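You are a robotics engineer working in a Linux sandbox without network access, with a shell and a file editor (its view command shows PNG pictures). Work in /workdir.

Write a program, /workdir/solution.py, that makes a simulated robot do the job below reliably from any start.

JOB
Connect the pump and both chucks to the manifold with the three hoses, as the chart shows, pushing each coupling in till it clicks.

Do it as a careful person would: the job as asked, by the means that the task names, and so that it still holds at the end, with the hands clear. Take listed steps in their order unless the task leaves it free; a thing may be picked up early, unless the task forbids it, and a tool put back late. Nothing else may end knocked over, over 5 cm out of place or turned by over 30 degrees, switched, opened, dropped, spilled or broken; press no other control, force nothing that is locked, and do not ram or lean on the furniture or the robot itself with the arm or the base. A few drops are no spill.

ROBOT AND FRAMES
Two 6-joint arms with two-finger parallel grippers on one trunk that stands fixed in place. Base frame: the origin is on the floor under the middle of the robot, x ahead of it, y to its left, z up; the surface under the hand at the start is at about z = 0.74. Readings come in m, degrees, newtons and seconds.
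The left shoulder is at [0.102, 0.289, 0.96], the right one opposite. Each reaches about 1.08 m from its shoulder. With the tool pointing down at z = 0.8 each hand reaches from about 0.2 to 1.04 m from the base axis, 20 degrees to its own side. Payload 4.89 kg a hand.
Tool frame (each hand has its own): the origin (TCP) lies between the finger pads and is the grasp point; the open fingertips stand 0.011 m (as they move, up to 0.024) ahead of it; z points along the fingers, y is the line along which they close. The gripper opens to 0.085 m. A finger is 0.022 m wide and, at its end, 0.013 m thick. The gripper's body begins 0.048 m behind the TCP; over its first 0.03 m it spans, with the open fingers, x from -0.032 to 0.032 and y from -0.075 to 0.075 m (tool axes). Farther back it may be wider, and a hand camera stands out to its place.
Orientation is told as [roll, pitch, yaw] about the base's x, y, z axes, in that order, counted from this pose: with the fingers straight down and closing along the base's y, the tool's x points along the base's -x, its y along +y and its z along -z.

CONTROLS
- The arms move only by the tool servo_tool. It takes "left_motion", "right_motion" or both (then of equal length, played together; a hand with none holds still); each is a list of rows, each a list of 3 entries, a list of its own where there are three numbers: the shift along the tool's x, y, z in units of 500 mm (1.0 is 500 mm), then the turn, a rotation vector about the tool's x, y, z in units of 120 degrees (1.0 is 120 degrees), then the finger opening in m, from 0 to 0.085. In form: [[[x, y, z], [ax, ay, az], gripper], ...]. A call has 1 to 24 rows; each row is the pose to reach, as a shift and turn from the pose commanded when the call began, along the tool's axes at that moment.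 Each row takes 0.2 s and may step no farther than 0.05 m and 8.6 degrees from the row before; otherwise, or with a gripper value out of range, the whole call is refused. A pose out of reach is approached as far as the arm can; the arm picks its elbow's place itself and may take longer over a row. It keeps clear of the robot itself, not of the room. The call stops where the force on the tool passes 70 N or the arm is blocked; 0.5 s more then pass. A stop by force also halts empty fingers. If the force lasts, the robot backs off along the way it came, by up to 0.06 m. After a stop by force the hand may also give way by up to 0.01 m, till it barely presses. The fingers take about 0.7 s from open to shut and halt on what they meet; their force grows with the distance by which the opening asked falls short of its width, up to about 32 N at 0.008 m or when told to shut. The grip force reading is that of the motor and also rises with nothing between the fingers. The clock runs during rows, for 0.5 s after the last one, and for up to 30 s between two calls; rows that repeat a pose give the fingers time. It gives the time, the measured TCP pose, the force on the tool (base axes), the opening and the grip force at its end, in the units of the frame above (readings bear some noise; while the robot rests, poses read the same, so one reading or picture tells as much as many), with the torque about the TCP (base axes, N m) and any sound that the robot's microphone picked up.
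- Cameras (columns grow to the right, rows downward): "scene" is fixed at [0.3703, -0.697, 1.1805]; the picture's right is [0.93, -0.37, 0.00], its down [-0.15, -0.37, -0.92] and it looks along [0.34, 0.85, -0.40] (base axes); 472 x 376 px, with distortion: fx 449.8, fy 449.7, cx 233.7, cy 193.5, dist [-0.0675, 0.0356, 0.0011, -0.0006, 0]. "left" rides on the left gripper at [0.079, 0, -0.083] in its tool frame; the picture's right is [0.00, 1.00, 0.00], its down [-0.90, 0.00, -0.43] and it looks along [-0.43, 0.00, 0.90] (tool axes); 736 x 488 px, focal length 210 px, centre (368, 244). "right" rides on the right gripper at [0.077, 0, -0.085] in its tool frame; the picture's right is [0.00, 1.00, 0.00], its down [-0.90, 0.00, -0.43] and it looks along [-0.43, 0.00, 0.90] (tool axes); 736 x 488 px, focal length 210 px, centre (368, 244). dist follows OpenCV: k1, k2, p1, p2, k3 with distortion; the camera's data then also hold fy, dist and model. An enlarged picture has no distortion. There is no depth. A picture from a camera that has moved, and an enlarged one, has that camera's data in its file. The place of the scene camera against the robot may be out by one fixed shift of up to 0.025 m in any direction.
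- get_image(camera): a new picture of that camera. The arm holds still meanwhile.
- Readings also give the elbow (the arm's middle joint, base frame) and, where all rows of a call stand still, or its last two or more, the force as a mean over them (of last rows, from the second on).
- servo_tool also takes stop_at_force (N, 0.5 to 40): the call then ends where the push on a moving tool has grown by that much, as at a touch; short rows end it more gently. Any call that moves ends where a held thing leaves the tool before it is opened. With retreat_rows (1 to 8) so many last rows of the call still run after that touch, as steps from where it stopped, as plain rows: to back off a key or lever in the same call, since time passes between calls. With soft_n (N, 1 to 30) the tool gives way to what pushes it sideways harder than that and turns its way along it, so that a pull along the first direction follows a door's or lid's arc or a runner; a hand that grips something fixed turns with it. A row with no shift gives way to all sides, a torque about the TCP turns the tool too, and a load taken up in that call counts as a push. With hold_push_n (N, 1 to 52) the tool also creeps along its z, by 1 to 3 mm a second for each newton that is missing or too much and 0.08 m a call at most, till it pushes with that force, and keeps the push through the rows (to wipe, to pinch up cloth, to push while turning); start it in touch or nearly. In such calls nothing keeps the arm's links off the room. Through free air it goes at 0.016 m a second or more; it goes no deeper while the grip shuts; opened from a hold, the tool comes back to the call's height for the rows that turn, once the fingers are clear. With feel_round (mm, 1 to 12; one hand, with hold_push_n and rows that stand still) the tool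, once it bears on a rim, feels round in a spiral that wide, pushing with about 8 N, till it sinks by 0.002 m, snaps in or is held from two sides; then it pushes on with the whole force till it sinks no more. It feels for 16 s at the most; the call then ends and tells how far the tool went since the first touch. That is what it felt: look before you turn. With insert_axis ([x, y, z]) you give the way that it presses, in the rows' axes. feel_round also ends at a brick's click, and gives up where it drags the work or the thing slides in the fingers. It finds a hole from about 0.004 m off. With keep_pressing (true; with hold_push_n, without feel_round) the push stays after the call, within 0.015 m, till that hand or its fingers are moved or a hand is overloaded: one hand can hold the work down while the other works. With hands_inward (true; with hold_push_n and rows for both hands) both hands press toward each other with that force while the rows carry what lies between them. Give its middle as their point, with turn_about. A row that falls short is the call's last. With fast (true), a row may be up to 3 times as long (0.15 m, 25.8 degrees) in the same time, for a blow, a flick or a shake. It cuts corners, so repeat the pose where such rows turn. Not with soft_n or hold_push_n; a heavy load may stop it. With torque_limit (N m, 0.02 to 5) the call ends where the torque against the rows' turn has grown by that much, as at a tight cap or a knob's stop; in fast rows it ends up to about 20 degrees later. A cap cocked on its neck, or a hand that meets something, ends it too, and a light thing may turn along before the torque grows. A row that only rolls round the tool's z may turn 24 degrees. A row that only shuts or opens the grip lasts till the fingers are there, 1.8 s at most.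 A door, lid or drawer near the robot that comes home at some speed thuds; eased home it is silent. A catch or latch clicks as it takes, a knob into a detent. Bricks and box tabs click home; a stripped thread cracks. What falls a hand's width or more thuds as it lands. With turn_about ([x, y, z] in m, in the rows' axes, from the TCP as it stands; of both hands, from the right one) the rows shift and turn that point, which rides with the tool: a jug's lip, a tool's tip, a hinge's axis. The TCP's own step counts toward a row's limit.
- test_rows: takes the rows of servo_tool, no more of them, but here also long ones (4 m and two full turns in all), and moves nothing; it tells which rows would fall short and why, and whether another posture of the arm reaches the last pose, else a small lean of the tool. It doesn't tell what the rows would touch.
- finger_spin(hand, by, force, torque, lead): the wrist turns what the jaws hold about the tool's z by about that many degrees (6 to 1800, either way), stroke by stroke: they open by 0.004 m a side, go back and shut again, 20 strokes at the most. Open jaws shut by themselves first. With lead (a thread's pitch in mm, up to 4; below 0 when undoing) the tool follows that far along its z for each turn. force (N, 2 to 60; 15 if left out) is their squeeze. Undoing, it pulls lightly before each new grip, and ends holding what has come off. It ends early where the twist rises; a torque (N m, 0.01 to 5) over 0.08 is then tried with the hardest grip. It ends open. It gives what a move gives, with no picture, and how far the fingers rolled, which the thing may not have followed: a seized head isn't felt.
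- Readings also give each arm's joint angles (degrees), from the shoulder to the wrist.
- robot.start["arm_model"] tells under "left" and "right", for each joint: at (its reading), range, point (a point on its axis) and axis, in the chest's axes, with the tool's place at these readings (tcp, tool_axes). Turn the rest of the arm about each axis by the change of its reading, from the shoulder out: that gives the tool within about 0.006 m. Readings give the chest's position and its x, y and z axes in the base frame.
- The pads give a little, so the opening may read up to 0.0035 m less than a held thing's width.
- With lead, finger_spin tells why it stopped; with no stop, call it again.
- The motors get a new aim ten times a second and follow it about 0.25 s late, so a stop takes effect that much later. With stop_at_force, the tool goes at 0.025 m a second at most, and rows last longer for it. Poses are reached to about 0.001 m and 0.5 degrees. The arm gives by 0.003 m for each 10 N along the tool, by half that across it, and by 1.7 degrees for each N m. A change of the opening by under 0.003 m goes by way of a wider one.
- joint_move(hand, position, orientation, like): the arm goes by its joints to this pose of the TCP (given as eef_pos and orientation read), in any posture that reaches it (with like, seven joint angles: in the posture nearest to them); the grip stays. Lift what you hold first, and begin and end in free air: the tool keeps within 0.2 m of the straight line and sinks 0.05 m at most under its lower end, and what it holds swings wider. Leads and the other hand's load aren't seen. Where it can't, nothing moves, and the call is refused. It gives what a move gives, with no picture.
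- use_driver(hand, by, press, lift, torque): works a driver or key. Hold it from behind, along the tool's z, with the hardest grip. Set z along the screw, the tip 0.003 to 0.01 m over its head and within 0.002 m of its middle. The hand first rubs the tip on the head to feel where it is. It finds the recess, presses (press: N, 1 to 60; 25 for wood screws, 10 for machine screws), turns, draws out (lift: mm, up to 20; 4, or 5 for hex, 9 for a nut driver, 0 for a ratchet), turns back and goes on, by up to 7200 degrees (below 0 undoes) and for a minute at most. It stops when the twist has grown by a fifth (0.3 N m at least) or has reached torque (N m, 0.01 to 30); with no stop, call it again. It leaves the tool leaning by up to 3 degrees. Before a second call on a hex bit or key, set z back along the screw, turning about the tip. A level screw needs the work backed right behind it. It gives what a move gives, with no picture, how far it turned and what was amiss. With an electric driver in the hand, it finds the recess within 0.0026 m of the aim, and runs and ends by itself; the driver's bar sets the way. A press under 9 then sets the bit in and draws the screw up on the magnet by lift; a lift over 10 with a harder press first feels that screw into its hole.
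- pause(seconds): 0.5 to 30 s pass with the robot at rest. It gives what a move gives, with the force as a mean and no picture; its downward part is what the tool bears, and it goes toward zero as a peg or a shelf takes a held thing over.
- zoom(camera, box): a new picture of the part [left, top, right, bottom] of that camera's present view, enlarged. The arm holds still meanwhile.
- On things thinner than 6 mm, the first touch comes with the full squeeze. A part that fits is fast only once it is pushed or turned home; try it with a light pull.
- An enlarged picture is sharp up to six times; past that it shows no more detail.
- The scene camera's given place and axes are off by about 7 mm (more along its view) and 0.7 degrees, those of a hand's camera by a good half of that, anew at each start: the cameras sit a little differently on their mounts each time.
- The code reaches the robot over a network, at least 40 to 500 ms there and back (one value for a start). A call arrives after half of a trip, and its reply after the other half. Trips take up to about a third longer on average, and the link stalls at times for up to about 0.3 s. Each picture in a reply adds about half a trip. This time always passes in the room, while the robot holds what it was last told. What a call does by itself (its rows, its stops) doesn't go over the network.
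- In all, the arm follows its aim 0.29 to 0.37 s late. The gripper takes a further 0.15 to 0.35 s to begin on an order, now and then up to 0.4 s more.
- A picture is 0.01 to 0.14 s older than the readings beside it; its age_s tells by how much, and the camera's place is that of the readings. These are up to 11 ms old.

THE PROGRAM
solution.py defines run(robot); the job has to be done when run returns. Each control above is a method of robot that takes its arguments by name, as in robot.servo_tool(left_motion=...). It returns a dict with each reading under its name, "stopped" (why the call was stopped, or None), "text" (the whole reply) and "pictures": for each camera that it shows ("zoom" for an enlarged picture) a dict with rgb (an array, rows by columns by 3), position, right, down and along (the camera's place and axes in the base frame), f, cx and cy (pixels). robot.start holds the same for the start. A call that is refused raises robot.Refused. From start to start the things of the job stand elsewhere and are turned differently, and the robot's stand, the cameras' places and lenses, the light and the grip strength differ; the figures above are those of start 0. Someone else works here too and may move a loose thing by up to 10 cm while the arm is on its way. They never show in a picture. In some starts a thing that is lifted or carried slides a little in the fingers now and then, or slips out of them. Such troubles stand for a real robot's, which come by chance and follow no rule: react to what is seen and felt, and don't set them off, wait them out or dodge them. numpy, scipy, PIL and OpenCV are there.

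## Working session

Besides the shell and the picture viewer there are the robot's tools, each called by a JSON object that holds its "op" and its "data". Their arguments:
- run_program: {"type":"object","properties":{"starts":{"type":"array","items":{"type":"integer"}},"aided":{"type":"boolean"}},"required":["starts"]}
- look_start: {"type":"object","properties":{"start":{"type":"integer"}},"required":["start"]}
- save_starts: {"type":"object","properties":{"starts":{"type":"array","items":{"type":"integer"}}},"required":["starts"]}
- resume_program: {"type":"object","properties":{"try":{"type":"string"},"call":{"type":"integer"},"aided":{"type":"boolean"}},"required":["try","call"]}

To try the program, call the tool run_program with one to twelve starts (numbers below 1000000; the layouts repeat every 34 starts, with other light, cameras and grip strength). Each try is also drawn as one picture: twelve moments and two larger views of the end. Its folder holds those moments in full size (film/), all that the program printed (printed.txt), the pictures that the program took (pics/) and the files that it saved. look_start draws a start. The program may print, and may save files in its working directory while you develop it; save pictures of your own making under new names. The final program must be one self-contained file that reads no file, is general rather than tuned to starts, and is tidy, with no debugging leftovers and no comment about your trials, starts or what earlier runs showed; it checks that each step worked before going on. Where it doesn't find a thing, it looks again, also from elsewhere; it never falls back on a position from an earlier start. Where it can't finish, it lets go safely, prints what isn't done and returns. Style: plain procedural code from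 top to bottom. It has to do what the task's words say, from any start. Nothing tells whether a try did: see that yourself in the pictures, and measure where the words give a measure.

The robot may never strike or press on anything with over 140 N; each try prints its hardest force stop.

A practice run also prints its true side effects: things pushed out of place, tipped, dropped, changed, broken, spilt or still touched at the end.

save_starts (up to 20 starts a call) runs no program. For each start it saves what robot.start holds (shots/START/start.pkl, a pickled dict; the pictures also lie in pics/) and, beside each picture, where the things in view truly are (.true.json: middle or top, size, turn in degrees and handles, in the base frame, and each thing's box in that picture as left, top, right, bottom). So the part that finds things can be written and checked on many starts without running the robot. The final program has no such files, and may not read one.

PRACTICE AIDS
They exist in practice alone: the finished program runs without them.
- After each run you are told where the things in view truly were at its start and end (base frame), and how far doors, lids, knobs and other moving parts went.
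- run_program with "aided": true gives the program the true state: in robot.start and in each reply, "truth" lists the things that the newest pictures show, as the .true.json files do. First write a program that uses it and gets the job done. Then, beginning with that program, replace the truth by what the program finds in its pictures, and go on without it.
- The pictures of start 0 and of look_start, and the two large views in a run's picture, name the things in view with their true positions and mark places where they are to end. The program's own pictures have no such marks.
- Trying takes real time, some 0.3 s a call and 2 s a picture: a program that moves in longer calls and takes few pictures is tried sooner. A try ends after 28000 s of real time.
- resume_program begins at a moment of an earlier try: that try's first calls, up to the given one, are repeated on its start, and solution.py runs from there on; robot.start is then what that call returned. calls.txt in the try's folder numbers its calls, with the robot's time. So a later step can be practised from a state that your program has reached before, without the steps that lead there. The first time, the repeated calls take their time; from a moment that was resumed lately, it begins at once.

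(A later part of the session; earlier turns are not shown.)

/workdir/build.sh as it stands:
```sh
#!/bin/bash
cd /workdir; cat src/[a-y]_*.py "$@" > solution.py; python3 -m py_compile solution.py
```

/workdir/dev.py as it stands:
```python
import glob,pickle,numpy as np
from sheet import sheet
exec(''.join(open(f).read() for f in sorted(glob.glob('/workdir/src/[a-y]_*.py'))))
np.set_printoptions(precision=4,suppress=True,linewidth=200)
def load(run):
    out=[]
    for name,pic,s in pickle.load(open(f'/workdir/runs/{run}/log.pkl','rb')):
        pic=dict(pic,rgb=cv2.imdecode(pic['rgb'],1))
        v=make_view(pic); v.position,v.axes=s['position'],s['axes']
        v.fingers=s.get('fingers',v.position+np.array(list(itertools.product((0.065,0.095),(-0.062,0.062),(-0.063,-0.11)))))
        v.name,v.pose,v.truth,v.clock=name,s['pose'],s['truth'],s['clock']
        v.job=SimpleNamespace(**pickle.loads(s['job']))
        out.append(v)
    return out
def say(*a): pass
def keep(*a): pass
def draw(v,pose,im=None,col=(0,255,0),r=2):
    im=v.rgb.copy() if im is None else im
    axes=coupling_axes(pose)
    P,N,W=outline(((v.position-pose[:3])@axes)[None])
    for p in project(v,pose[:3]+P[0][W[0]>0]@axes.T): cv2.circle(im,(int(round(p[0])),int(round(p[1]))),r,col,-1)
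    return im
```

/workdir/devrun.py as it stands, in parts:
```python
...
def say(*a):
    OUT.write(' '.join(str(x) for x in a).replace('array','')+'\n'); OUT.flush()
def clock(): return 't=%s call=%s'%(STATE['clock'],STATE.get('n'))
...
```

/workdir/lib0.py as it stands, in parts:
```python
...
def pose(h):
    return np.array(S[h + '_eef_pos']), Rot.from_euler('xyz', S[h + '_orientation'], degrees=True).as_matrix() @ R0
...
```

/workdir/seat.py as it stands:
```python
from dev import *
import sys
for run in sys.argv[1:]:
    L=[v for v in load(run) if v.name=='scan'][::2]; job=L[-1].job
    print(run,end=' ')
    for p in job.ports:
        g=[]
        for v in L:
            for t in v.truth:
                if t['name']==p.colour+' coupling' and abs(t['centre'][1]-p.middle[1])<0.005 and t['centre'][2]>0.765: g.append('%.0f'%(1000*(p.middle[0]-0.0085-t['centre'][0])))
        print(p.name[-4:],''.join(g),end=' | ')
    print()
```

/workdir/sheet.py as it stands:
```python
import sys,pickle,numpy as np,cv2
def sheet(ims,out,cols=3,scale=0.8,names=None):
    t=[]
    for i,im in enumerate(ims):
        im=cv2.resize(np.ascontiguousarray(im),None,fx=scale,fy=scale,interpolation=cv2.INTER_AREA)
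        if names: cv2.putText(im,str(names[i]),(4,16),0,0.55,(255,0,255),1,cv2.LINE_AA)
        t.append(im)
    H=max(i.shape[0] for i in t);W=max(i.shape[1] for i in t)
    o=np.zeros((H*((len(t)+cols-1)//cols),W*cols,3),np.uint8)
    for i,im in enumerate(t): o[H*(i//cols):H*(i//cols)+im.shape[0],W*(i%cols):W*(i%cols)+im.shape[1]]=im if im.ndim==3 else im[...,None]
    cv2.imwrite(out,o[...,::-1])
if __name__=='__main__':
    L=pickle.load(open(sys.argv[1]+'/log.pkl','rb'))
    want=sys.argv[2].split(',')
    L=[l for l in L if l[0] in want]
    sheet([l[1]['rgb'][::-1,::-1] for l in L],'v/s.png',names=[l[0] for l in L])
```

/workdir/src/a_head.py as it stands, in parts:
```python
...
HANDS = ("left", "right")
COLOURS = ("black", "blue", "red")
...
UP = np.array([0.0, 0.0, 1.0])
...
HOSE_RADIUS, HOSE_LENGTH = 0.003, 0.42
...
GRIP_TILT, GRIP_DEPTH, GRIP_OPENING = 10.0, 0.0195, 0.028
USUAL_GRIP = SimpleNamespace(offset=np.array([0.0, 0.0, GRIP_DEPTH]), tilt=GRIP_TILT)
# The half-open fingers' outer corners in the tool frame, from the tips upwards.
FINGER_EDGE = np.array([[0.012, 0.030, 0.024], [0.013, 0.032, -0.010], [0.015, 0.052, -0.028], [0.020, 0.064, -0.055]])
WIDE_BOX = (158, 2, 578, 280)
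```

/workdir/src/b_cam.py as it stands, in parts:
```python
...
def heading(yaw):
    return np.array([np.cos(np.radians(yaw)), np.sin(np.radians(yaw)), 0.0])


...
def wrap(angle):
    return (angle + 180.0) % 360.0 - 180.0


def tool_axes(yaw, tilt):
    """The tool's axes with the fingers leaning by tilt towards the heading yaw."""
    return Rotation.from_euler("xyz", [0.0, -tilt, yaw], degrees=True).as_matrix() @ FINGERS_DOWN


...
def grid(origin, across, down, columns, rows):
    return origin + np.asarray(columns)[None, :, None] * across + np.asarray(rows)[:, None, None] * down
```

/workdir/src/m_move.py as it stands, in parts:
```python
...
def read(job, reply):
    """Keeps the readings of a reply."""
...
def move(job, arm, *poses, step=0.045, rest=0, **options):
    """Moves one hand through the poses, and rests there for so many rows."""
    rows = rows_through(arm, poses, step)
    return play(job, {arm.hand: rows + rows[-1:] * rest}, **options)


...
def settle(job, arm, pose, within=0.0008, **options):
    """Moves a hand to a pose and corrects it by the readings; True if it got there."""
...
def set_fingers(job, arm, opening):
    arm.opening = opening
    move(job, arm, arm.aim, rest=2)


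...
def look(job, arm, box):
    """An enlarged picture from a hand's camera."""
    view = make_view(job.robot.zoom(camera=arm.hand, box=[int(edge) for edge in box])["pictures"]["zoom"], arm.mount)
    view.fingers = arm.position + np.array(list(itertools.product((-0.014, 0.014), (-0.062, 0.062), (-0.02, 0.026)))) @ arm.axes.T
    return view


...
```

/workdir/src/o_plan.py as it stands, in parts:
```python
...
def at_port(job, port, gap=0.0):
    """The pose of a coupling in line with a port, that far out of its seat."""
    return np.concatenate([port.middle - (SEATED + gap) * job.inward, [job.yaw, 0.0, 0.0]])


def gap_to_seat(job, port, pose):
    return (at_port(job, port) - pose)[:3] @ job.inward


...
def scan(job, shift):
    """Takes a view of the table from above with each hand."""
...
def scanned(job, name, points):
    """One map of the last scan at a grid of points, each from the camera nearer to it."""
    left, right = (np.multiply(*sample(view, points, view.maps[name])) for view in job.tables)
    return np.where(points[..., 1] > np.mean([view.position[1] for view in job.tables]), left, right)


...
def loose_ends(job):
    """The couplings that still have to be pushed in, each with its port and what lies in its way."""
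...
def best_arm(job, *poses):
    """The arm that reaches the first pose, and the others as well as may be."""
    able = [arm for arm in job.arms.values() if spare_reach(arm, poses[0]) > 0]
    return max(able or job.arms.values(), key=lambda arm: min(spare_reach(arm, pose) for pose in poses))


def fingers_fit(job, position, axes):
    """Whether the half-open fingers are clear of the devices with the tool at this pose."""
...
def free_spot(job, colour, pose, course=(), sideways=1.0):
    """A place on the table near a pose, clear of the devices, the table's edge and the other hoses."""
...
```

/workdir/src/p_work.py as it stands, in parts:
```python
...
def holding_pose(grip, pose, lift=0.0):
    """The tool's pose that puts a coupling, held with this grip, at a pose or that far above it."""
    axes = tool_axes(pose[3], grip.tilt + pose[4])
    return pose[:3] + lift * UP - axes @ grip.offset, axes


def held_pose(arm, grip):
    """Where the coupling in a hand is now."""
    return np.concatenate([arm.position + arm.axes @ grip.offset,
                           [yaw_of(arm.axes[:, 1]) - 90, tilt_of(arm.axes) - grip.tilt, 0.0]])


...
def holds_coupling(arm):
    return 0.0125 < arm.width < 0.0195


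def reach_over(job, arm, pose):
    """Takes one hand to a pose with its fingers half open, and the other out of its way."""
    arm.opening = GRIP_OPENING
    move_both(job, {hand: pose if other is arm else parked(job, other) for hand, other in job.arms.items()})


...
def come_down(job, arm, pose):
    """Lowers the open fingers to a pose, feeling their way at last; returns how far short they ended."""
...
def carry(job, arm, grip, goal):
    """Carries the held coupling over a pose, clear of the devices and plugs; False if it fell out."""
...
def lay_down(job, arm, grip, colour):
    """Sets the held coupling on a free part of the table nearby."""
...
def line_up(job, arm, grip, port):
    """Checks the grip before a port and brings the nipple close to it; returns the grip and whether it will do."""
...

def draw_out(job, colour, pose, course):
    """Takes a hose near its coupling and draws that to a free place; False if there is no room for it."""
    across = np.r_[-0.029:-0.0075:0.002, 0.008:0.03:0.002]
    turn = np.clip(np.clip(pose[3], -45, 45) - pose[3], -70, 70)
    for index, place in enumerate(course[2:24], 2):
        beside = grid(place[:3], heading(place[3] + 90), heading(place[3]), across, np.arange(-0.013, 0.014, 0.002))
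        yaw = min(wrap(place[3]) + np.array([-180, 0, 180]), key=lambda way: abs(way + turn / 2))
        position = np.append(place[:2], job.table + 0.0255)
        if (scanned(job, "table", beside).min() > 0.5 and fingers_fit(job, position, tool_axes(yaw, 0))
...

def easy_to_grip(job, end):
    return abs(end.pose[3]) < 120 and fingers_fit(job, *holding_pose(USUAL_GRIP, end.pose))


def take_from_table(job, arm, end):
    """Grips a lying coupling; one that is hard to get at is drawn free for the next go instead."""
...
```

View /workdir/v/s.png

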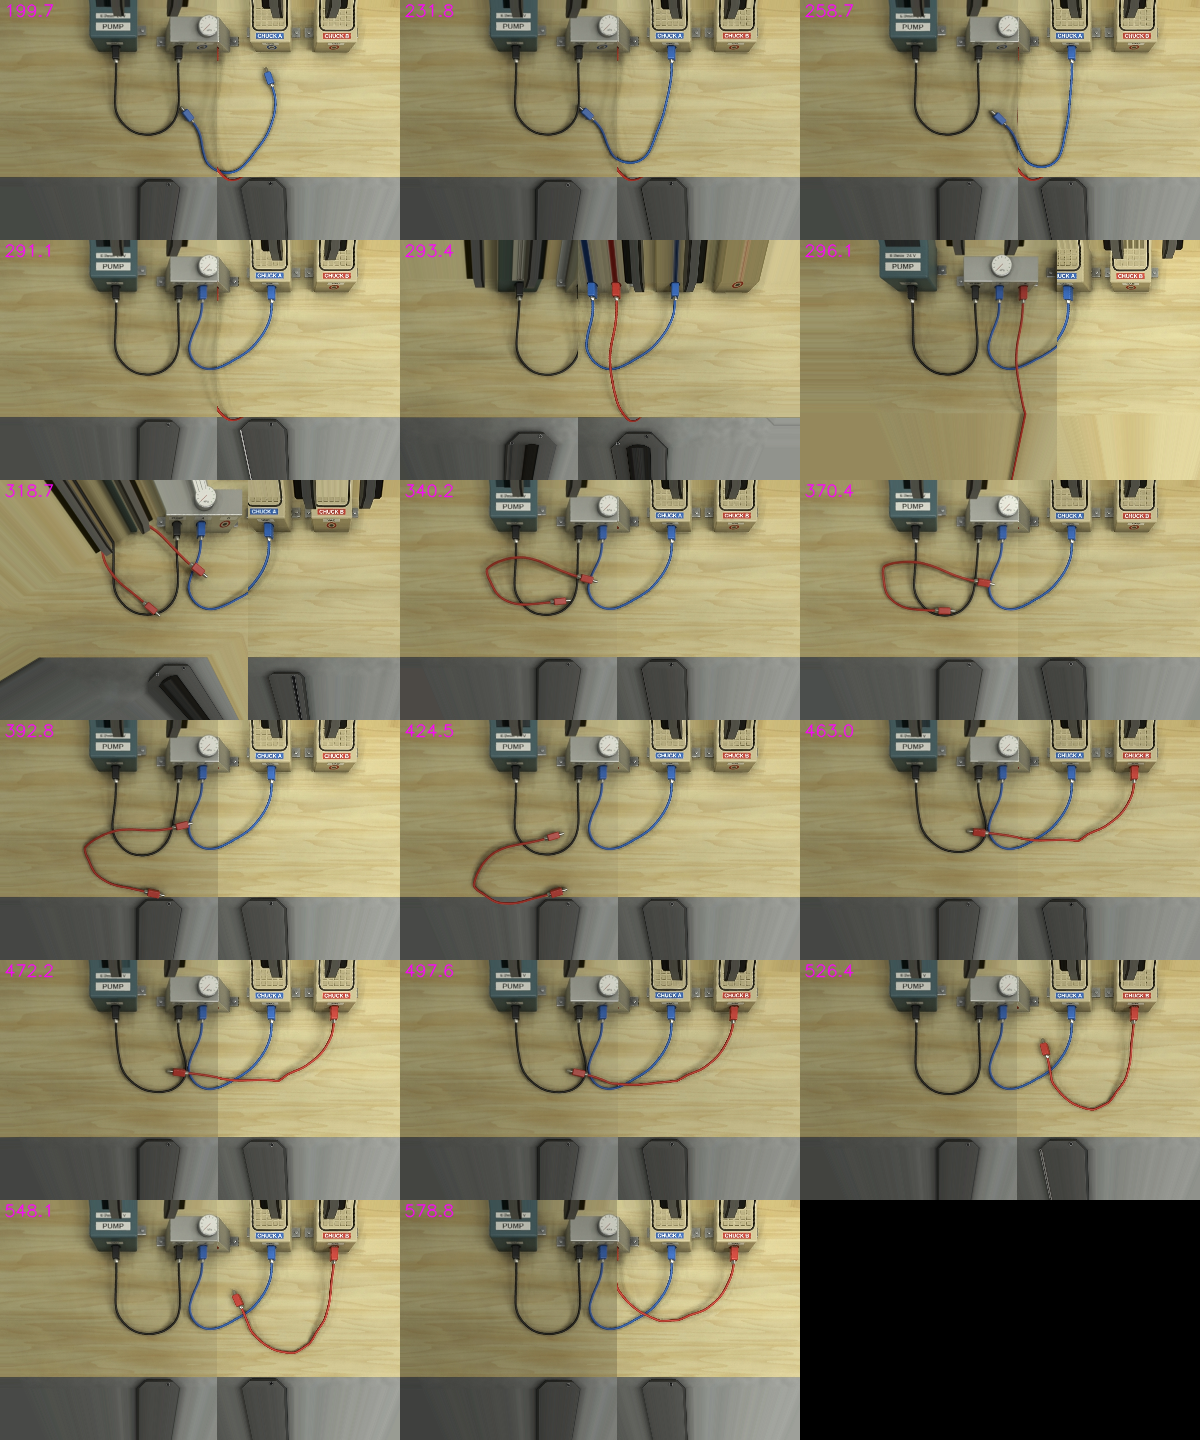

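```bash
cd /workdir && python3 - <<'E'
p='src/p_work.py'; s=open(p).read()
a=s.index('def draw_out'); b=s.index('def easy_to_grip')
s=s[:a]+'''def place_to_take_hose(job, course, turn):
    """The first place along a hose with room for the fingers, as its index and the tool's yaw, or None."""
    across, along = np.r_[-0.029:-0.0075:0.002, 0.008:0.03:0.002], np.r_[-0.013:0.014:0.002]
    for index, place in enumerate(course[2:24], 2):
        beside = grid(place[:3], heading(place[3] + 90), heading(place[3]), across, along)
        yaw = min(wrap(place[3]) + np.array([-180, 0, 180]), key=lambda way: abs(way + turn / 2))
        if (scanned(job, "table", beside).min() > 0.5
                and fingers_fit(job, np.append(place[:2], job.table + HOSE_GRIP_HEIGHT), tool_axes(yaw, 0))
                and sum((scanned(job, other, beside) > 0.7).sum() for other in COLOURS) < 4):
            return index, yaw
    return None


def within_slack(job, colour, goal, length):
    """The goal, brought so near the hose's plugged end that this length of hose stays slack."""
    for port in job.ports:
        if port.colour == colour and port.plug is not None:
            away = (goal - port.plug[:3]) * [1, 1, 0]
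            return goal - away * max(0.0, 1.0 - max(0.85 * length, 0.12) / np.linalg.norm(away))
    return goal


def draw_out(job, colour, pose, course):
    """Takes a hose near its coupling and draws that to a free place; False if there is no room for it."""
    turn = np.clip(np.clip(pose[3], -45, 45) - pose[3], -70, 70)
    found = place_to_take_hose(job, course, turn)
    if found is None:
        return False
    index, yaw = found
    position = np.append(course[index, :2], job.table + HOSE_GRIP_HEIGHT)
    spot = free_spot(job, colour, pose, course, sideways=max(1.0, index / 5))
    if np.linalg.norm((spot - pose)[:2]) < 0.03:
        spot[:3] -= 0.03 * heading(pose[3])
    goal = spot[:3] + Rotation.from_euler("z", turn, degrees=True).apply(position - pose[:3])
    goal = within_slack(job, colour, goal, HOSE_LENGTH - 0.01 * index - np.linalg.norm((pose - course[0])[:2]))
    goal[2] = position[2] + 0.008
    arm = best_arm(job, course[index], np.append(goal, course[index, 3:]))
    say('DRAW', colour, arm.hand, pose, index, position, 'to', spot, goal, turn, clock())  #D
    reach_over(job, arm, (position + 0.1 * UP, tool_axes(yaw, 0)))
    if come_down(job, arm, (position, tool_axes(yaw, 0))) < 0.004:
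        set_fingers(job, arm, 0.0)
        say('  hose', arm.width)  #D
        if 0.001 < arm.width < 0.009:
            reply = move(job, arm, (position + 0.008 * UP, tool_axes(yaw, 0)), (goal, tool_axes(yaw + turn, 0)),  #D
                         (goal - 0.005 * UP, tool_axes(yaw + turn, 0)), step=0.01, stop_at_force=5)  #D
            say('  drawn', reply['stopped'], reply.get('heard'), arm.force); set_fingers(job, arm, GRIP_OPENING); return True  #D
            move(job, arm, (position + 0.008 * UP, tool_axes(yaw, 0)), (goal, tool_axes(yaw + turn, 0)),
                 (goal - 0.005 * UP, tool_axes(yaw + turn, 0)), step=0.01, stop_at_force=5)
        set_fingers(job, arm, GRIP_OPENING)
    return True


'''+s[b:]
open(p,'w').write(s)
p='src/a_head.py'; s=open(p).read()
s=s.replace("""USUAL_GRIP = SimpleNamespace(offset=np.array([0.0, 0.0, GRIP_DEPTH]), tilt=GRIP_TILT)
""","""USUAL_GRIP = SimpleNamespace(offset=np.array([0.0, 0.0, GRIP_DEPTH]), tilt=GRIP_TILT)
HOSE_GRIP_HEIGHT = 0.0255  # of the TCP over the table
""")
open(p,'w').write(s)
p='src/m_move.py'; s=open(p).read()
s=s.replace("""    view.fingers = arm.position + np.array(list(itertools.product((-0.014, 0.014), (-0.062, 0.062), (-0.02, 0.026)))) @ arm.axes.T
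""","""    corners = np.array(list(itertools.product((-0.014, 0.014), (-0.062, 0.062), (-0.02, 0.026))))
    view.fingers = arm.position + corners @ arm.axes.T
""")
open(p,'w').write(s)
E
./build.sh devrun.py exp6.py
```

```text
(no output)
```

{"op": "run_program", "data": {"starts": [14,48,6,41], "aided": true}}

```text
start 14: the program ran to its end; ended at 447 s after 278 calls; force stops 0; side effects: none; picture: runs/016_start14/film.png
truly, at the start (base frame, m): black hose middle [0.587, 0.125, 0.744]; black coupling middle [0.676, 0.249, 0.748], turned -70.0 degrees; black coupling middle [0.736, 0.089, 0.748], turned -70.0 degrees; blue hose middle [0.597, -0.141, 0.744]; blue coupling middle [0.665, -0.028, 0.748], turned -56.0 degrees; blue coupling middle [0.76, -0.169, 0.748], turned -56.0 degrees; red hose middle [0.516, -0.257, 0.742]; red coupling middle [0.667, -0.243, 0.748], turned -119.0 degrees; red coupling middle [0.586, -0.392, 0.748], turned -118.0 degrees
truly, at the end (base frame, m): black hose middle [0.686, 0.134, 0.756]; black coupling middle [0.813, 0.208, 0.772], turned -90.0 degrees; black coupling middle [0.813, 0.063, 0.772], turned -90.0 degrees; blue hose middle [0.694, -0.062, 0.756]; blue coupling middle [0.813, 0.008, 0.772], turned -90.0 degrees; blue coupling middle [0.813, -0.182, 0.772], turned -90.0 degrees; red hose middle [0.7, -0.185, 0.759]; red coupling middle [0.812, -0.048, 0.772], turned -89.0 degrees; red coupling middle [0.813, -0.327, 0.772], turned -90.0 degrees
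All three hoses are connected.

start 48: the program ran to its end; ended at 521 s after 279 calls; force stops 0; side effects: none; picture: runs/016_start48/film.png
truly, at the start (base frame, m): black hose middle [0.587, 0.125, 0.744]; black coupling middle [0.676, 0.249, 0.748], turned -70.0 degrees; black coupling middle [0.736, 0.089, 0.748], turned -70.0 degrees; blue hose middle [0.597, -0.141, 0.744]; blue coupling middle [0.665, -0.028, 0.748], turned -56.0 degrees; blue coupling middle [0.76, -0.169, 0.748], turned -56.0 degrees; red hose middle [0.516, -0.257, 0.742]; red coupling middle [0.667, -0.243, 0.748], turned -119.0 degrees; red coupling middle [0.586, -0.392, 0.748], turned -118.0 degrees
truly, at the end (base frame, m): black hose middle [0.686, 0.134, 0.756]; black coupling middle [0.813, 0.208, 0.772], turned -90.0 degrees; black coupling middle [0.813, 0.063, 0.772], turned -90.0 degrees; blue hose middle [0.694, -0.062, 0.756]; blue coupling middle [0.812, 0.008, 0.772], turned -90.0 degrees; blue coupling middle [0.813, -0.182, 0.772], turned -90.0 degrees; red hose middle [0.701, -0.184, 0.76]; red coupling middle [0.812, -0.048, 0.772], turned -89.0 degrees; red coupling middle [0.813, -0.327, 0.772], turned -90.0 degrees
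All three hoses are connected.

start 6: the program ran to its end; ended at 399 s after 231 calls; force stops 0; side effects: none; picture: runs/016_start6/film.png
truly, at the start (base frame, m): black hose middle [0.652, 0.508, 0.744]; black coupling middle [0.798, 0.554, 0.748], turned -106.0 degrees; black coupling middle [0.749, 0.391, 0.748], turned -106.0 degrees; blue hose middle [0.633, 0.178, 0.744]; blue coupling middle [0.753, 0.272, 0.748], turned -86.0 degrees; blue coupling middle [0.766, 0.102, 0.748], turned -86.0 degrees; red hose middle [0.727, -0.18, 0.744]; red coupling middle [0.798, -0.045, 0.748], turned -62.0 degrees; red coupling middle [0.879, -0.195, 0.748], turned -61.0 degrees
truly, at the end (base frame, m): black hose middle [0.721, 0.385, 0.756]; black coupling middle [0.848, 0.455, 0.772], turned -90.0 degrees; black coupling middle [0.848, 0.31, 0.772], turned -90.0 degrees; blue hose middle [0.724, 0.161, 0.755]; blue coupling middle [0.848, 0.255, 0.772], turned -90.0 degrees; blue coupling middle [0.848, 0.065, 0.771], turned -90.0 degrees; red hose middle [0.738, 0.071, 0.766]; red coupling middle [0.843, -0.079, 0.772], turned -93.0 degrees; red coupling middle [0.848, 0.2, 0.772], turned -89.0 degrees
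All three hoses are connected.

start 41: the program ran to its end; ended at 388 s after 225 calls; force stops 0; side effects: none; picture: runs/016_start41/film.png
truly, at the start (base frame, m): black hose middle [0.708, 0.38, 0.744]; black coupling middle [0.826, 0.477, 0.748], turned -84.0 degrees; black coupling middle [0.842, 0.307, 0.748], turned -84.0 degrees; blue hose middle [0.694, 0.074, 0.744]; blue coupling middle [0.813, 0.169, 0.748], turned -85.0 degrees; blue coupling middle [0.827, 0.0, 0.748], turned -85.0 degrees; red hose middle [0.618, -0.113, 0.744]; red coupling middle [0.77, -0.129, 0.748], turned -130.0 degrees; red coupling middle [0.661, -0.259, 0.748], turned -130.0 degrees
truly, at the end (base frame, m): black hose middle [0.768, 0.241, 0.762]; black coupling middle [0.883, 0.349, 0.772], turned -90.0 degrees; black coupling middle [0.883, 0.204, 0.772], turned -90.0 degrees; blue hose middle [0.761, 0.062, 0.755]; blue coupling middle [0.883, 0.149, 0.772], turned -90.0 degrees; blue coupling middle [0.883, -0.041, 0.772], turned -90.0 degrees; red hose middle [0.771, -0.046, 0.759]; red coupling middle [0.883, 0.094, 0.772], turned -89.0 degrees; red coupling middle [0.883, -0.186, 0.772], turned -90.0 degrees
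All three hoses are connected.
```

```bash
cd /workdir && python3 odd2.py 016 | cut -c1-200; python3 seat.py 016_start6; awk '/=== GO/{f=1} f' runs/016_start6/out.txt | grep -v '^  seen\|^  order' | sed 's/  */ /g' | awk '/CONNECT (chuck B|manifold B)/{f=1} /CONNECT (pump|manifold A|chuck A|manifold PUMP)/{f=0} f||/plug/' | cut -c1-190 | tail -50
```

```text
== runs/016_start6 8 goes 1 surveys END t=399.2 call=231
    None hover down closed PLACE carried hover down closed PLACE carried []
   === GO None !!HEARD ['thud']
   manifold B right  t=260.2 hover down closed carried LAY carried []
   chuck B right  t=288.2 hover down closed carried held push feel pull pull seat ['push0.0024', 'push0.0009']
== runs/016_start14 11 goes 1 surveys END t=447.2 call=278
    None  []
   manifold B right  t=46.2 hover down closed carried held push pull seat hover down closed PLACE carried ['push0.0002snap']
   manifold PUMP left  t=111.0 hover down closed carried held push pull seat hover down closed PLACE carried ['push-0.0004snap']
   === GO None !!HEARD ['thud']
   manifold A left  t=242.4 hover DRAW down hose drawn ["{'black': 0.7}"]
   manifold A left  t=272.4 hover down closed carried held push pull seat DRAW down hose drawn ['push-0.0009snap']
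   chuck B right  t=336.3  []
   chuck B right  t=344.2 hover DRAW down hose drawn !!HEARD ["{'blue': 1.0}", 'thud']
   chuck B right  t=389.1 DRAW down hose drawn []
== runs/016_start41 9 goes 1 surveys END t=387.4 call=225
    None hover down closed PLACE carried []
   pump left  t=112.7 hover down closed carried held LAY carried []
   pump left  t=142.4 hover down closed carried held push pull seat hover down closed PLACE carried !!HEARD ['thud', 'push-0.0006snap']
   === GO None  []
   manifold A left  t=318.2 hover DRAW down hose drawn ["{'black': 1.0}"]
== runs/016_start48 10 goes 1 surveys END t=520.5 call=279
    None  []
   manifold B right  t=52.9 hover down closed carried held push pull seat hover down closed PLACE carried ['push-0.0009snap']
   manifold PUMP left  t=124.3 hover down closed carried held push pull seat hover down closed PLACE carried ['push-0.0003snap']
   === GO None !!HEARD ['thud']
   chuck A right  t=240.1 hover down closed carried []
   manifold A left  t=306.3 hover DRAW down hose drawn ["{'black': 0.9}"]
   manifold A left  t=337.4 hover down closed carried held push pull seat DRAW down hose drawn DRAW down hose drawn !!HEARD ['thud', 'push-0.0038snap']
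   chuck B right  t=444.3 hover down closed carried held LAY carried !!STOP [': the held thing left the tool']
016_start6 pump 0000000 | PUMP -0-0-0-0-0-0 | ld A -0-0-0-0-0 | ld B -0 | ck A -1-1-1-1 | ck B 44 | 
CONNECT manifold B right [ 0.8526 -0.2272 0.7487 67.708 0. 0. ] True t=260.2 call=157
 hover [ 0.8543 -0.2262 68.5882] 0.97 [0.0017 0.0011 0.8802] {} TRUE[ 0.4 -0.9 -0.7 0.4 0. 0. ]
 down -0.0003 [ 0.3 1.2 -0.7]
 closed 0.0171 [-0.05 -0.11 0.27]
 carried 0.0171 [-0.2 -0.5 0.4] None None
 LAY [ 0.7249 0.0187 0.7487 -0.3182 0. 0. ]
 carried 0.0171 [-0.4 0.1 0. ] None None
CONNECT chuck B right [ 0.7319 -0.0382 0.7487 -69.6922 0. 0. ] True t=288.2 call=174
 hover [ 0.7322 -0.039 -70.1079] 0.91 [ 0.0002 -0.0008 -0.4157] {} TRUE[0.6 0.1 0.1 0.1 2. 0. ]
 down 0.0001 [-0.3 0.9 0.4]
 closed 0.0173 [ 0.13 -0.13 0.18]
 carried 0.0173 [-0.4 -0.2 0.2] None None
 held [(([0. , 0.0005, 1.152 ]), 0.79), (([ 0.0012, -0.0005, 2.2564]), 0.82)] tip 0.0011 TRUE[ 0.3 0.1 0.5 -0.9 0.9 0. ]
 push 0.0024 [ 0.3 0.3 -0.1] True None 0.0173
 feel 0.0009 [-7.66 -0.3 0.54] None None 0.0173
 pull 0.0007 [ 4.1 -5.63 -7.53]
 pull 0.0012 [ 6.37 -3.1 -7.7 ]
 seat -0.0006 [ 1.8 0.1 -0.5] True None
CONNECT manifold B left [ 0.6972 -0.237 0.7487 -29.7686 0. 0. ] True t=343.3 call=200
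 hover [ 0.6994 -0.2377 -29.1043] 0.94 [ 0.0022 -0.0006 0.6643] {} TRUE[-0.1 -0.2 -0.7 0.1 0. 0. ]
 down 0.0006 [-0.6 -0.2 -0.1]
 closed 0.017 [ 0.2 -0.16 0.81]
 carried 0.017 [ 0.2 -1.1 0. ] None None
 held [(([0.0002, 0.0001, 1.9596]), 0.75), (([ 0.0016, -0.0013, 3.129 ]), 0.78)] tip 0.0011 TRUE[ 0.4 -0.2 -0.5 0.2 -0.2 0. ]
 push -0.0006 [-1.1 -1.1 -1.7] True snap 0.017
 pull 0.0003 [ 6.21 -0.92 -0.72]
 seat -0.0001 [-1.7 0.6 -1.3] True None
 plug pump True 0.47 0.89 [0.0033 0.0007 0.0001 1.5043 0.4035 0. ]
 plug manifold PUMP True 0.58 0.97 [ 0.0016 -0.0003 0.0006 1.0869 8.8147 0. ]
 plug manifold A True 0.55 0.95 [ 0.0013 -0.0006 0.0005 0.92 4.8757 0. ]
 plug manifold B True 0.67 1.00 [ 0.0005 0.0001 0.0002 -0.9838 4.2555 0. ]
 plug chuck A True 0.61 0.88 [ 0.0006 0.0005 0.0005 -0.7919 8.762 0. ]
 plug chuck B True 0.56 0.94 [-0.0049 0.0016 -0. -2.7658 6.0929 0. ]
 plug chuck B True 0.87 1.00 [-0.0046 0.0015 0.0001 -1.5194 0.5567 0. ]
END t=399.2 call=231
```

```bash
cd /workdir && grep -h '^  push\|^  feel' runs/0{09,10,11,12,13,14,15,16}_*/out.txt 2>/dev/null | awk '{s=($0~/snap/)?"snap":"none"; print $1,s}' | sort | uniq -c; grep '^  push\|^  feel' runs/0{09,10,11,12,14,15,16}_*/out.txt | grep -v snap | sed 's/  */ /g' | cut -c1-110; grep '^  feel' runs/*/out.txt | grep snap | cut -c1-100; python3 - <<'E'
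from dev import *
L=load('016_start6')
L=[v for v in L if (v.name in('hover','held','port') and 285<v.clock<340) or v.name=='port' or (v.name=='scan' and v.clock>280 and v.position[1]<0.1)]
sheet([(draw(v,v.pose) if v.pose is not None else v.rgb)[::-1,::-1] for v in L],'v/s.png',cols=3,scale=0.6,names=[f'{v.name} {v.clock}' for v in L])
E
```

```text
     11 feel none
      1 feel snap
     12 push none
    257 push snap
runs/010_start2/out.txt: push 0.0107 [-1.5 0.3 -0.1] True None 0.0172
runs/010_start4/out.txt: push -0.0005 [-1. 0.8 0.6] True None 0.0168
runs/010_start4/out.txt: feel -0.0004 [-8.02 -0.84 -0.07] None None 0.0168
runs/016_start6/out.txt: push 0.0024 [ 0.3 0.3 -0.1] True None 0.0173
runs/016_start6/out.txt: feel 0.0009 [-7.66 -0.3 0.54] None None 0.0173
runs/010_start2/out.txt:  feel -0.0019 [-8.76  1.07  0.32] stopped in row 4 (left hand): it sank and
```

View /workdir/v/s.png

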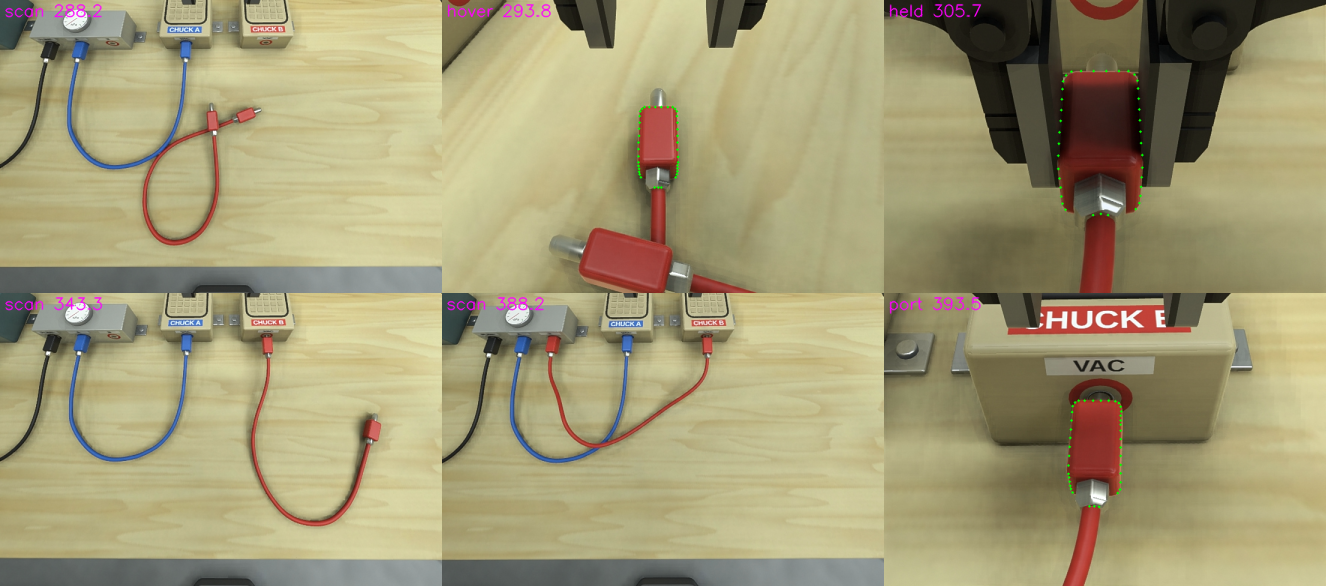

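```bash
cd /workdir && grep -B8 -A12 '^  push -0.0005 \[-1.   0.8  0.6\]\|^  feel -0.0004' runs/010_start4/out.txt | grep -v '^  seen\|^  order' | sed 's/  */ /g' | cut -c1-170 | head -30; python3 seat.py 010_start4; grep -h '^  pull' runs/0{13,14,15,16}_*/out.txt | sed 's/[][]/ /g' | awk '{printf "%.0f %.0f\n",$3,sqrt($4*$4+$5*$5)}' | sort -n | uniq -c | awk '{printf "%s:(%s,%s) ",$1,$2,$3}'; echo; grep -n 'snap\|click' runs/016_start6/calls.txt | head -3; sed -n 184,196p runs/016_start6/calls.txt | cut -c1-260
```

```text
 plug chuck A True 0.54 0.84 [-0.0023 0.0004 -0.0001 -0.5844 9.9645 0. ]
 plug chuck B True 0.49 0.85 [-0.0041 0.0003 -0. -0.8174 9.3631 0. ]
 plug chuck B True 0.85 1.00 [-0.005 0.0002 -0.0001 -2.4434 -1.5264 0. ]
CONNECT chuck B right [ 0.8712 -0.1856 0.7715 -2.5509 -1.5264 0. ] False t=237.8 call=146
 plug chuck B False 0.86 1.00 [-0.0045 0.0006 -0.0002 0.0175 -0.5144 0. ]
 down 0.0005 [ 0. -0.2 -0.3]
 closed 0.0172 [-0.04 -0.58 0.12]
 push -0.0005 [-1. 0.8 0.6] True None 0.0168
 feel -0.0004 [-8.02 -0.84 -0.07] None None 0.0168
 pull 0.0006 [ 8.28 -1.65 0. ]
 plug pump True 0.50 0.98 [-0.0025 0.0009 -0. 1.2251 5.1161 0. ]
 plug manifold PUMP True 0.62 1.00 [-0.0024 0.0004 -0.0004 -1.3045 -0.6411 0. ]
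 plug manifold A True 0.51 0.99 [-0.0022 0. -0.0002 -0.1703 3.8149 0. ]
 plug manifold B True 0.59 0.96 [-0.0027 -0.0004 0.0001 -1.14 6.4932 0. ]
 plug chuck A True 0.54 0.85 [-0.0023 0.0004 0.0001 -0.1115 10.4857 0. ]
 plug chuck B True 0.51 0.84 [ 0.0001 -0.0001 0.0008 1.6848 9.3941 0. ]
END t=282.2 call=164
010_start4 pump 333333 | PUMP 2222222 | ld A 22222222 | ld B 22222 | ck A 3333 | ck B 44-0 | 
1:(1,6) 1:(2,5) 1:(2,6) 1:(3,2) 1:(3,4) 1:(4,9) 2:(5,1) 1:(5,2) 2:(6,1) 6:(6,2) 3:(6,3) 1:(6,4) 1:(6,8) 1:(7,0) 3:(7,1) 7:(7,2) 7:(7,3) 1:(7,4) 8:(8,1) 35:(8,2) 16:(8,3) 3:(8,4) 3:(8,5) 1:(8,6) 7:(9,1) 16:(9,2) 24:(9,3) 7:(9,4) 4:(9,5) 2:(9,6) 1:(10,4) 1:(10,5) 
184 305.9 s zoom
185 307.7 s servo_tool
186 308.7 s servo_tool
187 309.7 s servo_tool
188 310.7 s servo_tool
189 311.7 s servo_tool
190 314.8 s servo_tool
191 315.8 s servo_tool
192 333.2 s servo_tool
193 334.8 s servo_tool
194 336.1 s servo_tool
195 338.1 s servo_tool
196 339.9 s servo_tool
```

```bash
cd /workdir && cat > exp7.py <<'E'
def run(robot):
    from types import SimpleNamespace as NS
    job = NS(robot=robot, arms={h: NS(hand=h) for h in HANDS})
    read(job, robot.start)
    arm = job.arms['right']; arm.aim = (arm.position, arm.axes); arm.opening = 0.0
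    p0, axes = arm.aim; x = heading(0)
    print('start', p0, robot.start['right_orientation'], arm.force)
    def T(r):
        t=[t for t in r.get('truth',[]) if t['name']=='red coupling' and t['centre'][2]>0.76]
        return [(np.round(k['centre'],4).tolist(),k['yaw'],k['tilt']) for k in t]
    for d in [4,8,10,12,13,14,15,16,17,18,19,20,21,22,23,24,25,26,27]:
        r = move(job, arm, (p0 + d/1000*x, axes), step=0.002, rest=2)
        print(d, ((arm.position-p0)*1000).round(1), arm.force.round(1), r['right_orientation'], r.get('heard'), arm.width, T(r) if d in (4,14,20,27) else '')
        if arm.force[0] < -32: break
    p1=arm.position
    for d in [2,4,6,7,8,9,10,11,12,13,14,15,16,17,18,20]:
        r = move(job, arm, (p1 + (0.006-d/1000)*x, axes), step=0.002, rest=2)
        print('back',d, ((arm.position-p0)*1000).round(1), arm.force.round(1), r.get('heard'), arm.width)
E
./build.sh devrun.py exp7.py
```

```text
(no output)
```

{"op": "resume_program", "data": {"try": "016_start6", "call": 189, "aided": true}}

```text
start 6: the program ran to its end; ended at 363 s after 35 calls; force stops 0; side effects: none; picture: runs/017_start6/film.png
truly, at the start (base frame, m): black hose middle [0.652, 0.508, 0.744]; black coupling middle [0.798, 0.554, 0.748], turned -106.0 degrees; black coupling middle [0.749, 0.391, 0.748], turned -106.0 degrees; blue hose middle [0.633, 0.178, 0.744]; blue coupling middle [0.753, 0.272, 0.748], turned -86.0 degrees; blue coupling middle [0.766, 0.102, 0.748], turned -86.0 degrees; red hose middle [0.727, -0.18, 0.744]; red coupling middle [0.798, -0.045, 0.748], turned -62.0 degrees; red coupling middle [0.879, -0.195, 0.748], turned -61.0 degrees
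truly, at the end (base frame, m): black hose middle [0.721, 0.385, 0.755]; black coupling middle [0.847, 0.455, 0.772], turned -90.0 degrees; black coupling middle [0.848, 0.31, 0.772], turned -90.0 degrees; blue hose middle [0.724, 0.162, 0.755]; blue coupling middle [0.848, 0.255, 0.772], turned -90.0 degrees; blue coupling middle [0.848, 0.065, 0.771], turned -90.0 degrees; red hose middle [0.645, 0.053, 0.745]; red coupling middle [0.746, -0.033, 0.749], turned -153.0 degrees; red coupling middle [0.731, 0.017, 0.758], turned -82.0 degrees; hose chart middle [1.1, 0.175, 0.873], turned -90.0 degrees; yellow tape middle [1.111, -0.325, 0.752], turned -90.0 degrees
start [ 0.821  -0.0803  0.8062] [-0.3, -9.6, -0.2] [ 0.5 -0.1  0.2]
4 [ 4.1 -0.4 -0.1] [-0.   0.  -0.3] [-0.3, -9.6, -0.2] None 0.0001 []
8 [7.5 0.  0.2] [-0.  -0.1  0.1] [-0.3, -9.6, -0.2] None 0.0001 
10 [ 9.5  0.1 -0.7] [-0.2  0.  -0. ] [-0.3, -9.6, -0.2] None 0.0001 
12 [11.8 -0.9  0.3] [-0.2 -0.3 -0.3] [-0.3, -9.6, -0.2] None 0.0001 
13 [12.8 -0.6  0.4] [-0.1  0.  -0.2] [-0.3, -9.6, -0.2] None 0.0001 
14 [13.5 -0.1  0.5] [ 0.4  0.  -0.2] [-0.3, -9.6, -0.2] None 0.0001 []
15 [14.8 -0.6  0.4] [-0.1  0.   0.4] [-0.3, -9.6, -0.2] None 0.0001 
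16 [15.8 -0.4  0.2] [ 0.1  0.1 -0.3] [-0.3, -9.6, -0.2] None 0.0001 
17 [16.7  0.   0.2] [-0.2 -0.   0. ] [-0.3, -9.6, -0.2] None 0.0001 
18 [16.7  0.   0.3] [ 0.2 -0.4 -0. ] [-0.3, -9.6, -0.2] None 0.0001 
19 [18.7  0.2  0.3] [-0.   0.   0.1] [-0.3, -9.6, -0.2] None 0.0001 
20 [19.6  0.6 -0.3] [ 0. -0. -0.] [-0.3, -9.6, -0.2] None 0.0001 []
21 [20.7  0.3  0.1] [-0.5 -0.3  0. ] [-0.3, -9.6, -0.2] None 0.0001 
22 [20.9  0.3  0.1] [-3.1 -0.1  0.7] [-0.3, -9.4, -0.1] None 0.0001 
23 [20.9  0.3  0.2] [-5.5 -0.3  0.9] [-0.3, -9.3, -0.1] None 0.0001 
24 [21.  -0.1  0.2] [-10.   -1.2   1.9] [-0.3, -9.0, -0.1] None 0.0001 
25 [21.1 -0.1  0.2] [-13.8  -2.    2.2] [-0.4, -8.9, -0.1] None 0.0001 
26 [21.1 -0.1  0.2] [-13.8  -1.7   2.1] [-0.4, -8.9, -0.1] None 0.0001 
27 [21.2 -0.1  0.3] [-18.1  -1.1   2.6] [-0.4, -8.7, -0.1] None 0.0001 []
back 2 [21.1 -0.1  0.2] [-14.1  -1.8   1.9] None 0.0001
back 4 [20.9 -0.1  0.1] [-6.6 -0.6  1.2] None 0.0001
back 6 [20.8 -0.1 -0.1] [-0.9 -0.7  0.1] None 0.0001
back 7 [19.8 -0.8  0.1] [ 0.  -0.   0.1] None 0.0001
back 8 [18.7 -0.7 -0.2] [-0.1  0.2  0. ] None 0.0001
back 9 [18.7 -0.7 -0.2] [-0.1 -0.4  0. ] None 0.0001
back 10 [17.  -0.1  0.8] [ 0.2 -0.2  0.1] None 0.0001
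back 11 [16.2 -0.5  0.3] [-0.1  0.2  0.2] None 0.0001
back 12 [15.1  0.   0.1] [ 0.1 -0.2  0. ] None 0.0001
back 13 [14.1 -0.8  0. ] [ 0.1  0.2 -0.4] None 0.0001
back 14 [13.4 -1.   0.2] [ 0.1  0.1 -0.1] None 0.0001
back 15 [12.  -0.7  0.1] [ 0.2  0.3 -0.1] None 0.0001
back 16 [11.4 -0.8  0.7] [ 0.  -0.2 -0.1] None 0.0001
back 17 [10.  -0.3  0.6] [ 0.4  0.1 -0.2] None 0.0001
back 18 [10.  -0.4  0.5] [0.  0.1 0.2] None 0.0001
back 20 [ 6.9 -0.3  0.3] [-0.  -0.1  0.1] None 0.0001
```

```bash
cd /workdir && cat > exp8.py <<'E'
def connect_all(job):
    scan(job,np.zeros(3))
    end=[e for e in loose_ends(job) if e.port.name=='chuck B'][0]; port=end.port
    arm=best_arm(job,end.pose,at_port(job,port)); grip=take_from_table(job,arm,end)
    if not(grip and carry(job,arm,grip,at_port(job,port,0.05))): return
    first=True
    for dy,dz,yaw,pitch in ((0,0,0,0),(0.0012,0,0,0),(0,0.0012,0,0),(0,-0.0012,0,0),(0,0,4,0),(0,0,0,4),(0,0,0,-4),(0.002,0,0,0),(0,0.002,0,0)):
        grip,ok=line_up(job,arm,grip,port)
        if not holds_coupling(arm): say('lost'); return
        off=np.array([0,dy-0.028*np.radians(yaw),dz-0.028*np.radians(pitch),yaw,pitch,0])
        say('CASE',dy,dz,yaw,pitch,ok)
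        settle(job,arm,holding_pose(grip,at_port(job,port,0.017)+off))
        out=[]
        for g in ([12,8,6,5,4,3,2,1,0,-1,-2,-3,-4,-5,-6,-7,-8,-9,-10] if first else [10,6,4,2,0,-2,-4,-6,-8,-10]):
            r=move(job,arm,holding_pose(grip,at_port(job,port,g/1000)+off),step=0.002,rest=2)
            out.append('%d:%.1f/%.0f,%.0f,%.0f%s'%(g,1000*gap_to_seat(job,port,held_pose(arm,grip)),*arm.force,'*'+r['heard'] if r.get('heard') else ''))
            if arm.force[0]<-28: break
        say(' in ',' '.join(out)); out=[]
        for g in ([0,1,2,3,4,5,6,7,8,9,10,11,12,14,16,18,22] if first else [0,3,6,9,12,15,18,22]):
            r=move(job,arm,holding_pose(grip,at_port(job,port,g/1000)+off),step=0.002,rest=2)
            out.append('%d:%.1f/%.0f%s'%(g,1000*gap_to_seat(job,port,held_pose(arm,grip)),arm.force[0],'*'+r['heard'] if r.get('heard') else ''))
        say(' out',' '.join(out)); first=False
    lay_down(job,arm,grip,port.colour); set_fingers(job,arm,GRIP_OPENING)
E
./build.sh devrun.py exp8.py
```

```text
(no output)
```

{"op": "run_program", "data": {"starts": [6,12], "aided": true}}

```text
start 6: the program ran to its end; ended at 414 s after 280 calls; force stops 0; side effects: none; picture: runs/018_start6/film.png
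truly, at the start (base frame, m): black hose middle [0.652, 0.508, 0.744]; black coupling middle [0.798, 0.554, 0.748], turned -106.0 degrees; black coupling middle [0.749, 0.391, 0.748], turned -106.0 degrees; blue hose middle [0.633, 0.178, 0.744]; blue coupling middle [0.753, 0.272, 0.748], turned -86.0 degrees; blue coupling middle [0.766, 0.102, 0.748], turned -86.0 degrees; red hose middle [0.727, -0.18, 0.744]; red coupling middle [0.798, -0.045, 0.748], turned -62.0 degrees; red coupling middle [0.879, -0.195, 0.748], turned -61.0 degrees
truly, at the end (base frame, m): black hose middle [0.652, 0.508, 0.744]; black coupling middle [0.798, 0.554, 0.748], turned -106.0 degrees; black coupling middle [0.749, 0.391, 0.748], turned -106.0 degrees; blue hose middle [0.633, 0.178, 0.744]; blue coupling middle [0.753, 0.272, 0.748], turned -86.0 degrees; blue coupling middle [0.766, 0.102, 0.748], turned -86.0 degrees; red hose middle [0.69, -0.02, 0.744]; red coupling middle [0.833, 0.011, 0.748], turned -114.0 degrees; red coupling middle [0.792, -0.112, 0.748], turned -93.0 degrees
Not connected: manifold PUMP, pump, manifold A, chuck A, manifold B, chuck B

start 12: the program ran to its end; ended at 404 s after 278 calls; force stops 0; side effects: none; picture: runs/018_start12/film.png
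truly, at the start (base frame, m): black hose middle [0.617, 0.153, 0.744]; black coupling middle [0.692, 0.286, 0.748], turned -63.0 degrees; black coupling middle [0.768, 0.134, 0.748], turned -63.0 degrees; blue hose middle [0.624, -0.168, 0.744]; blue coupling middle [0.696, -0.034, 0.748], turned -62.0 degrees; blue coupling middle [0.775, -0.184, 0.748], turned -62.0 degrees; red hose middle [0.662, -0.436, 0.744]; red coupling middle [0.758, -0.316, 0.748], turned -72.0 degrees; red coupling middle [0.809, -0.479, 0.748], turned -72.0 degrees
truly, at the end (base frame, m): black hose middle [0.617, 0.153, 0.744]; black coupling middle [0.692, 0.286, 0.748], turned -63.0 degrees; black coupling middle [0.768, 0.134, 0.748], turned -63.0 degrees; blue hose middle [0.623, -0.168, 0.744]; blue coupling middle [0.696, -0.034, 0.748], turned -62.0 degrees; blue coupling middle [0.776, -0.184, 0.748], turned -62.0 degrees; red hose middle [0.634, -0.323, 0.744]; red coupling middle [0.758, -0.297, 0.748], turned -113.0 degrees; red coupling middle [0.76, -0.375, 0.748], turned -82.0 degrees
Not connected: manifold PUMP, pump, manifold A, chuck A, manifold B, chuck B
```

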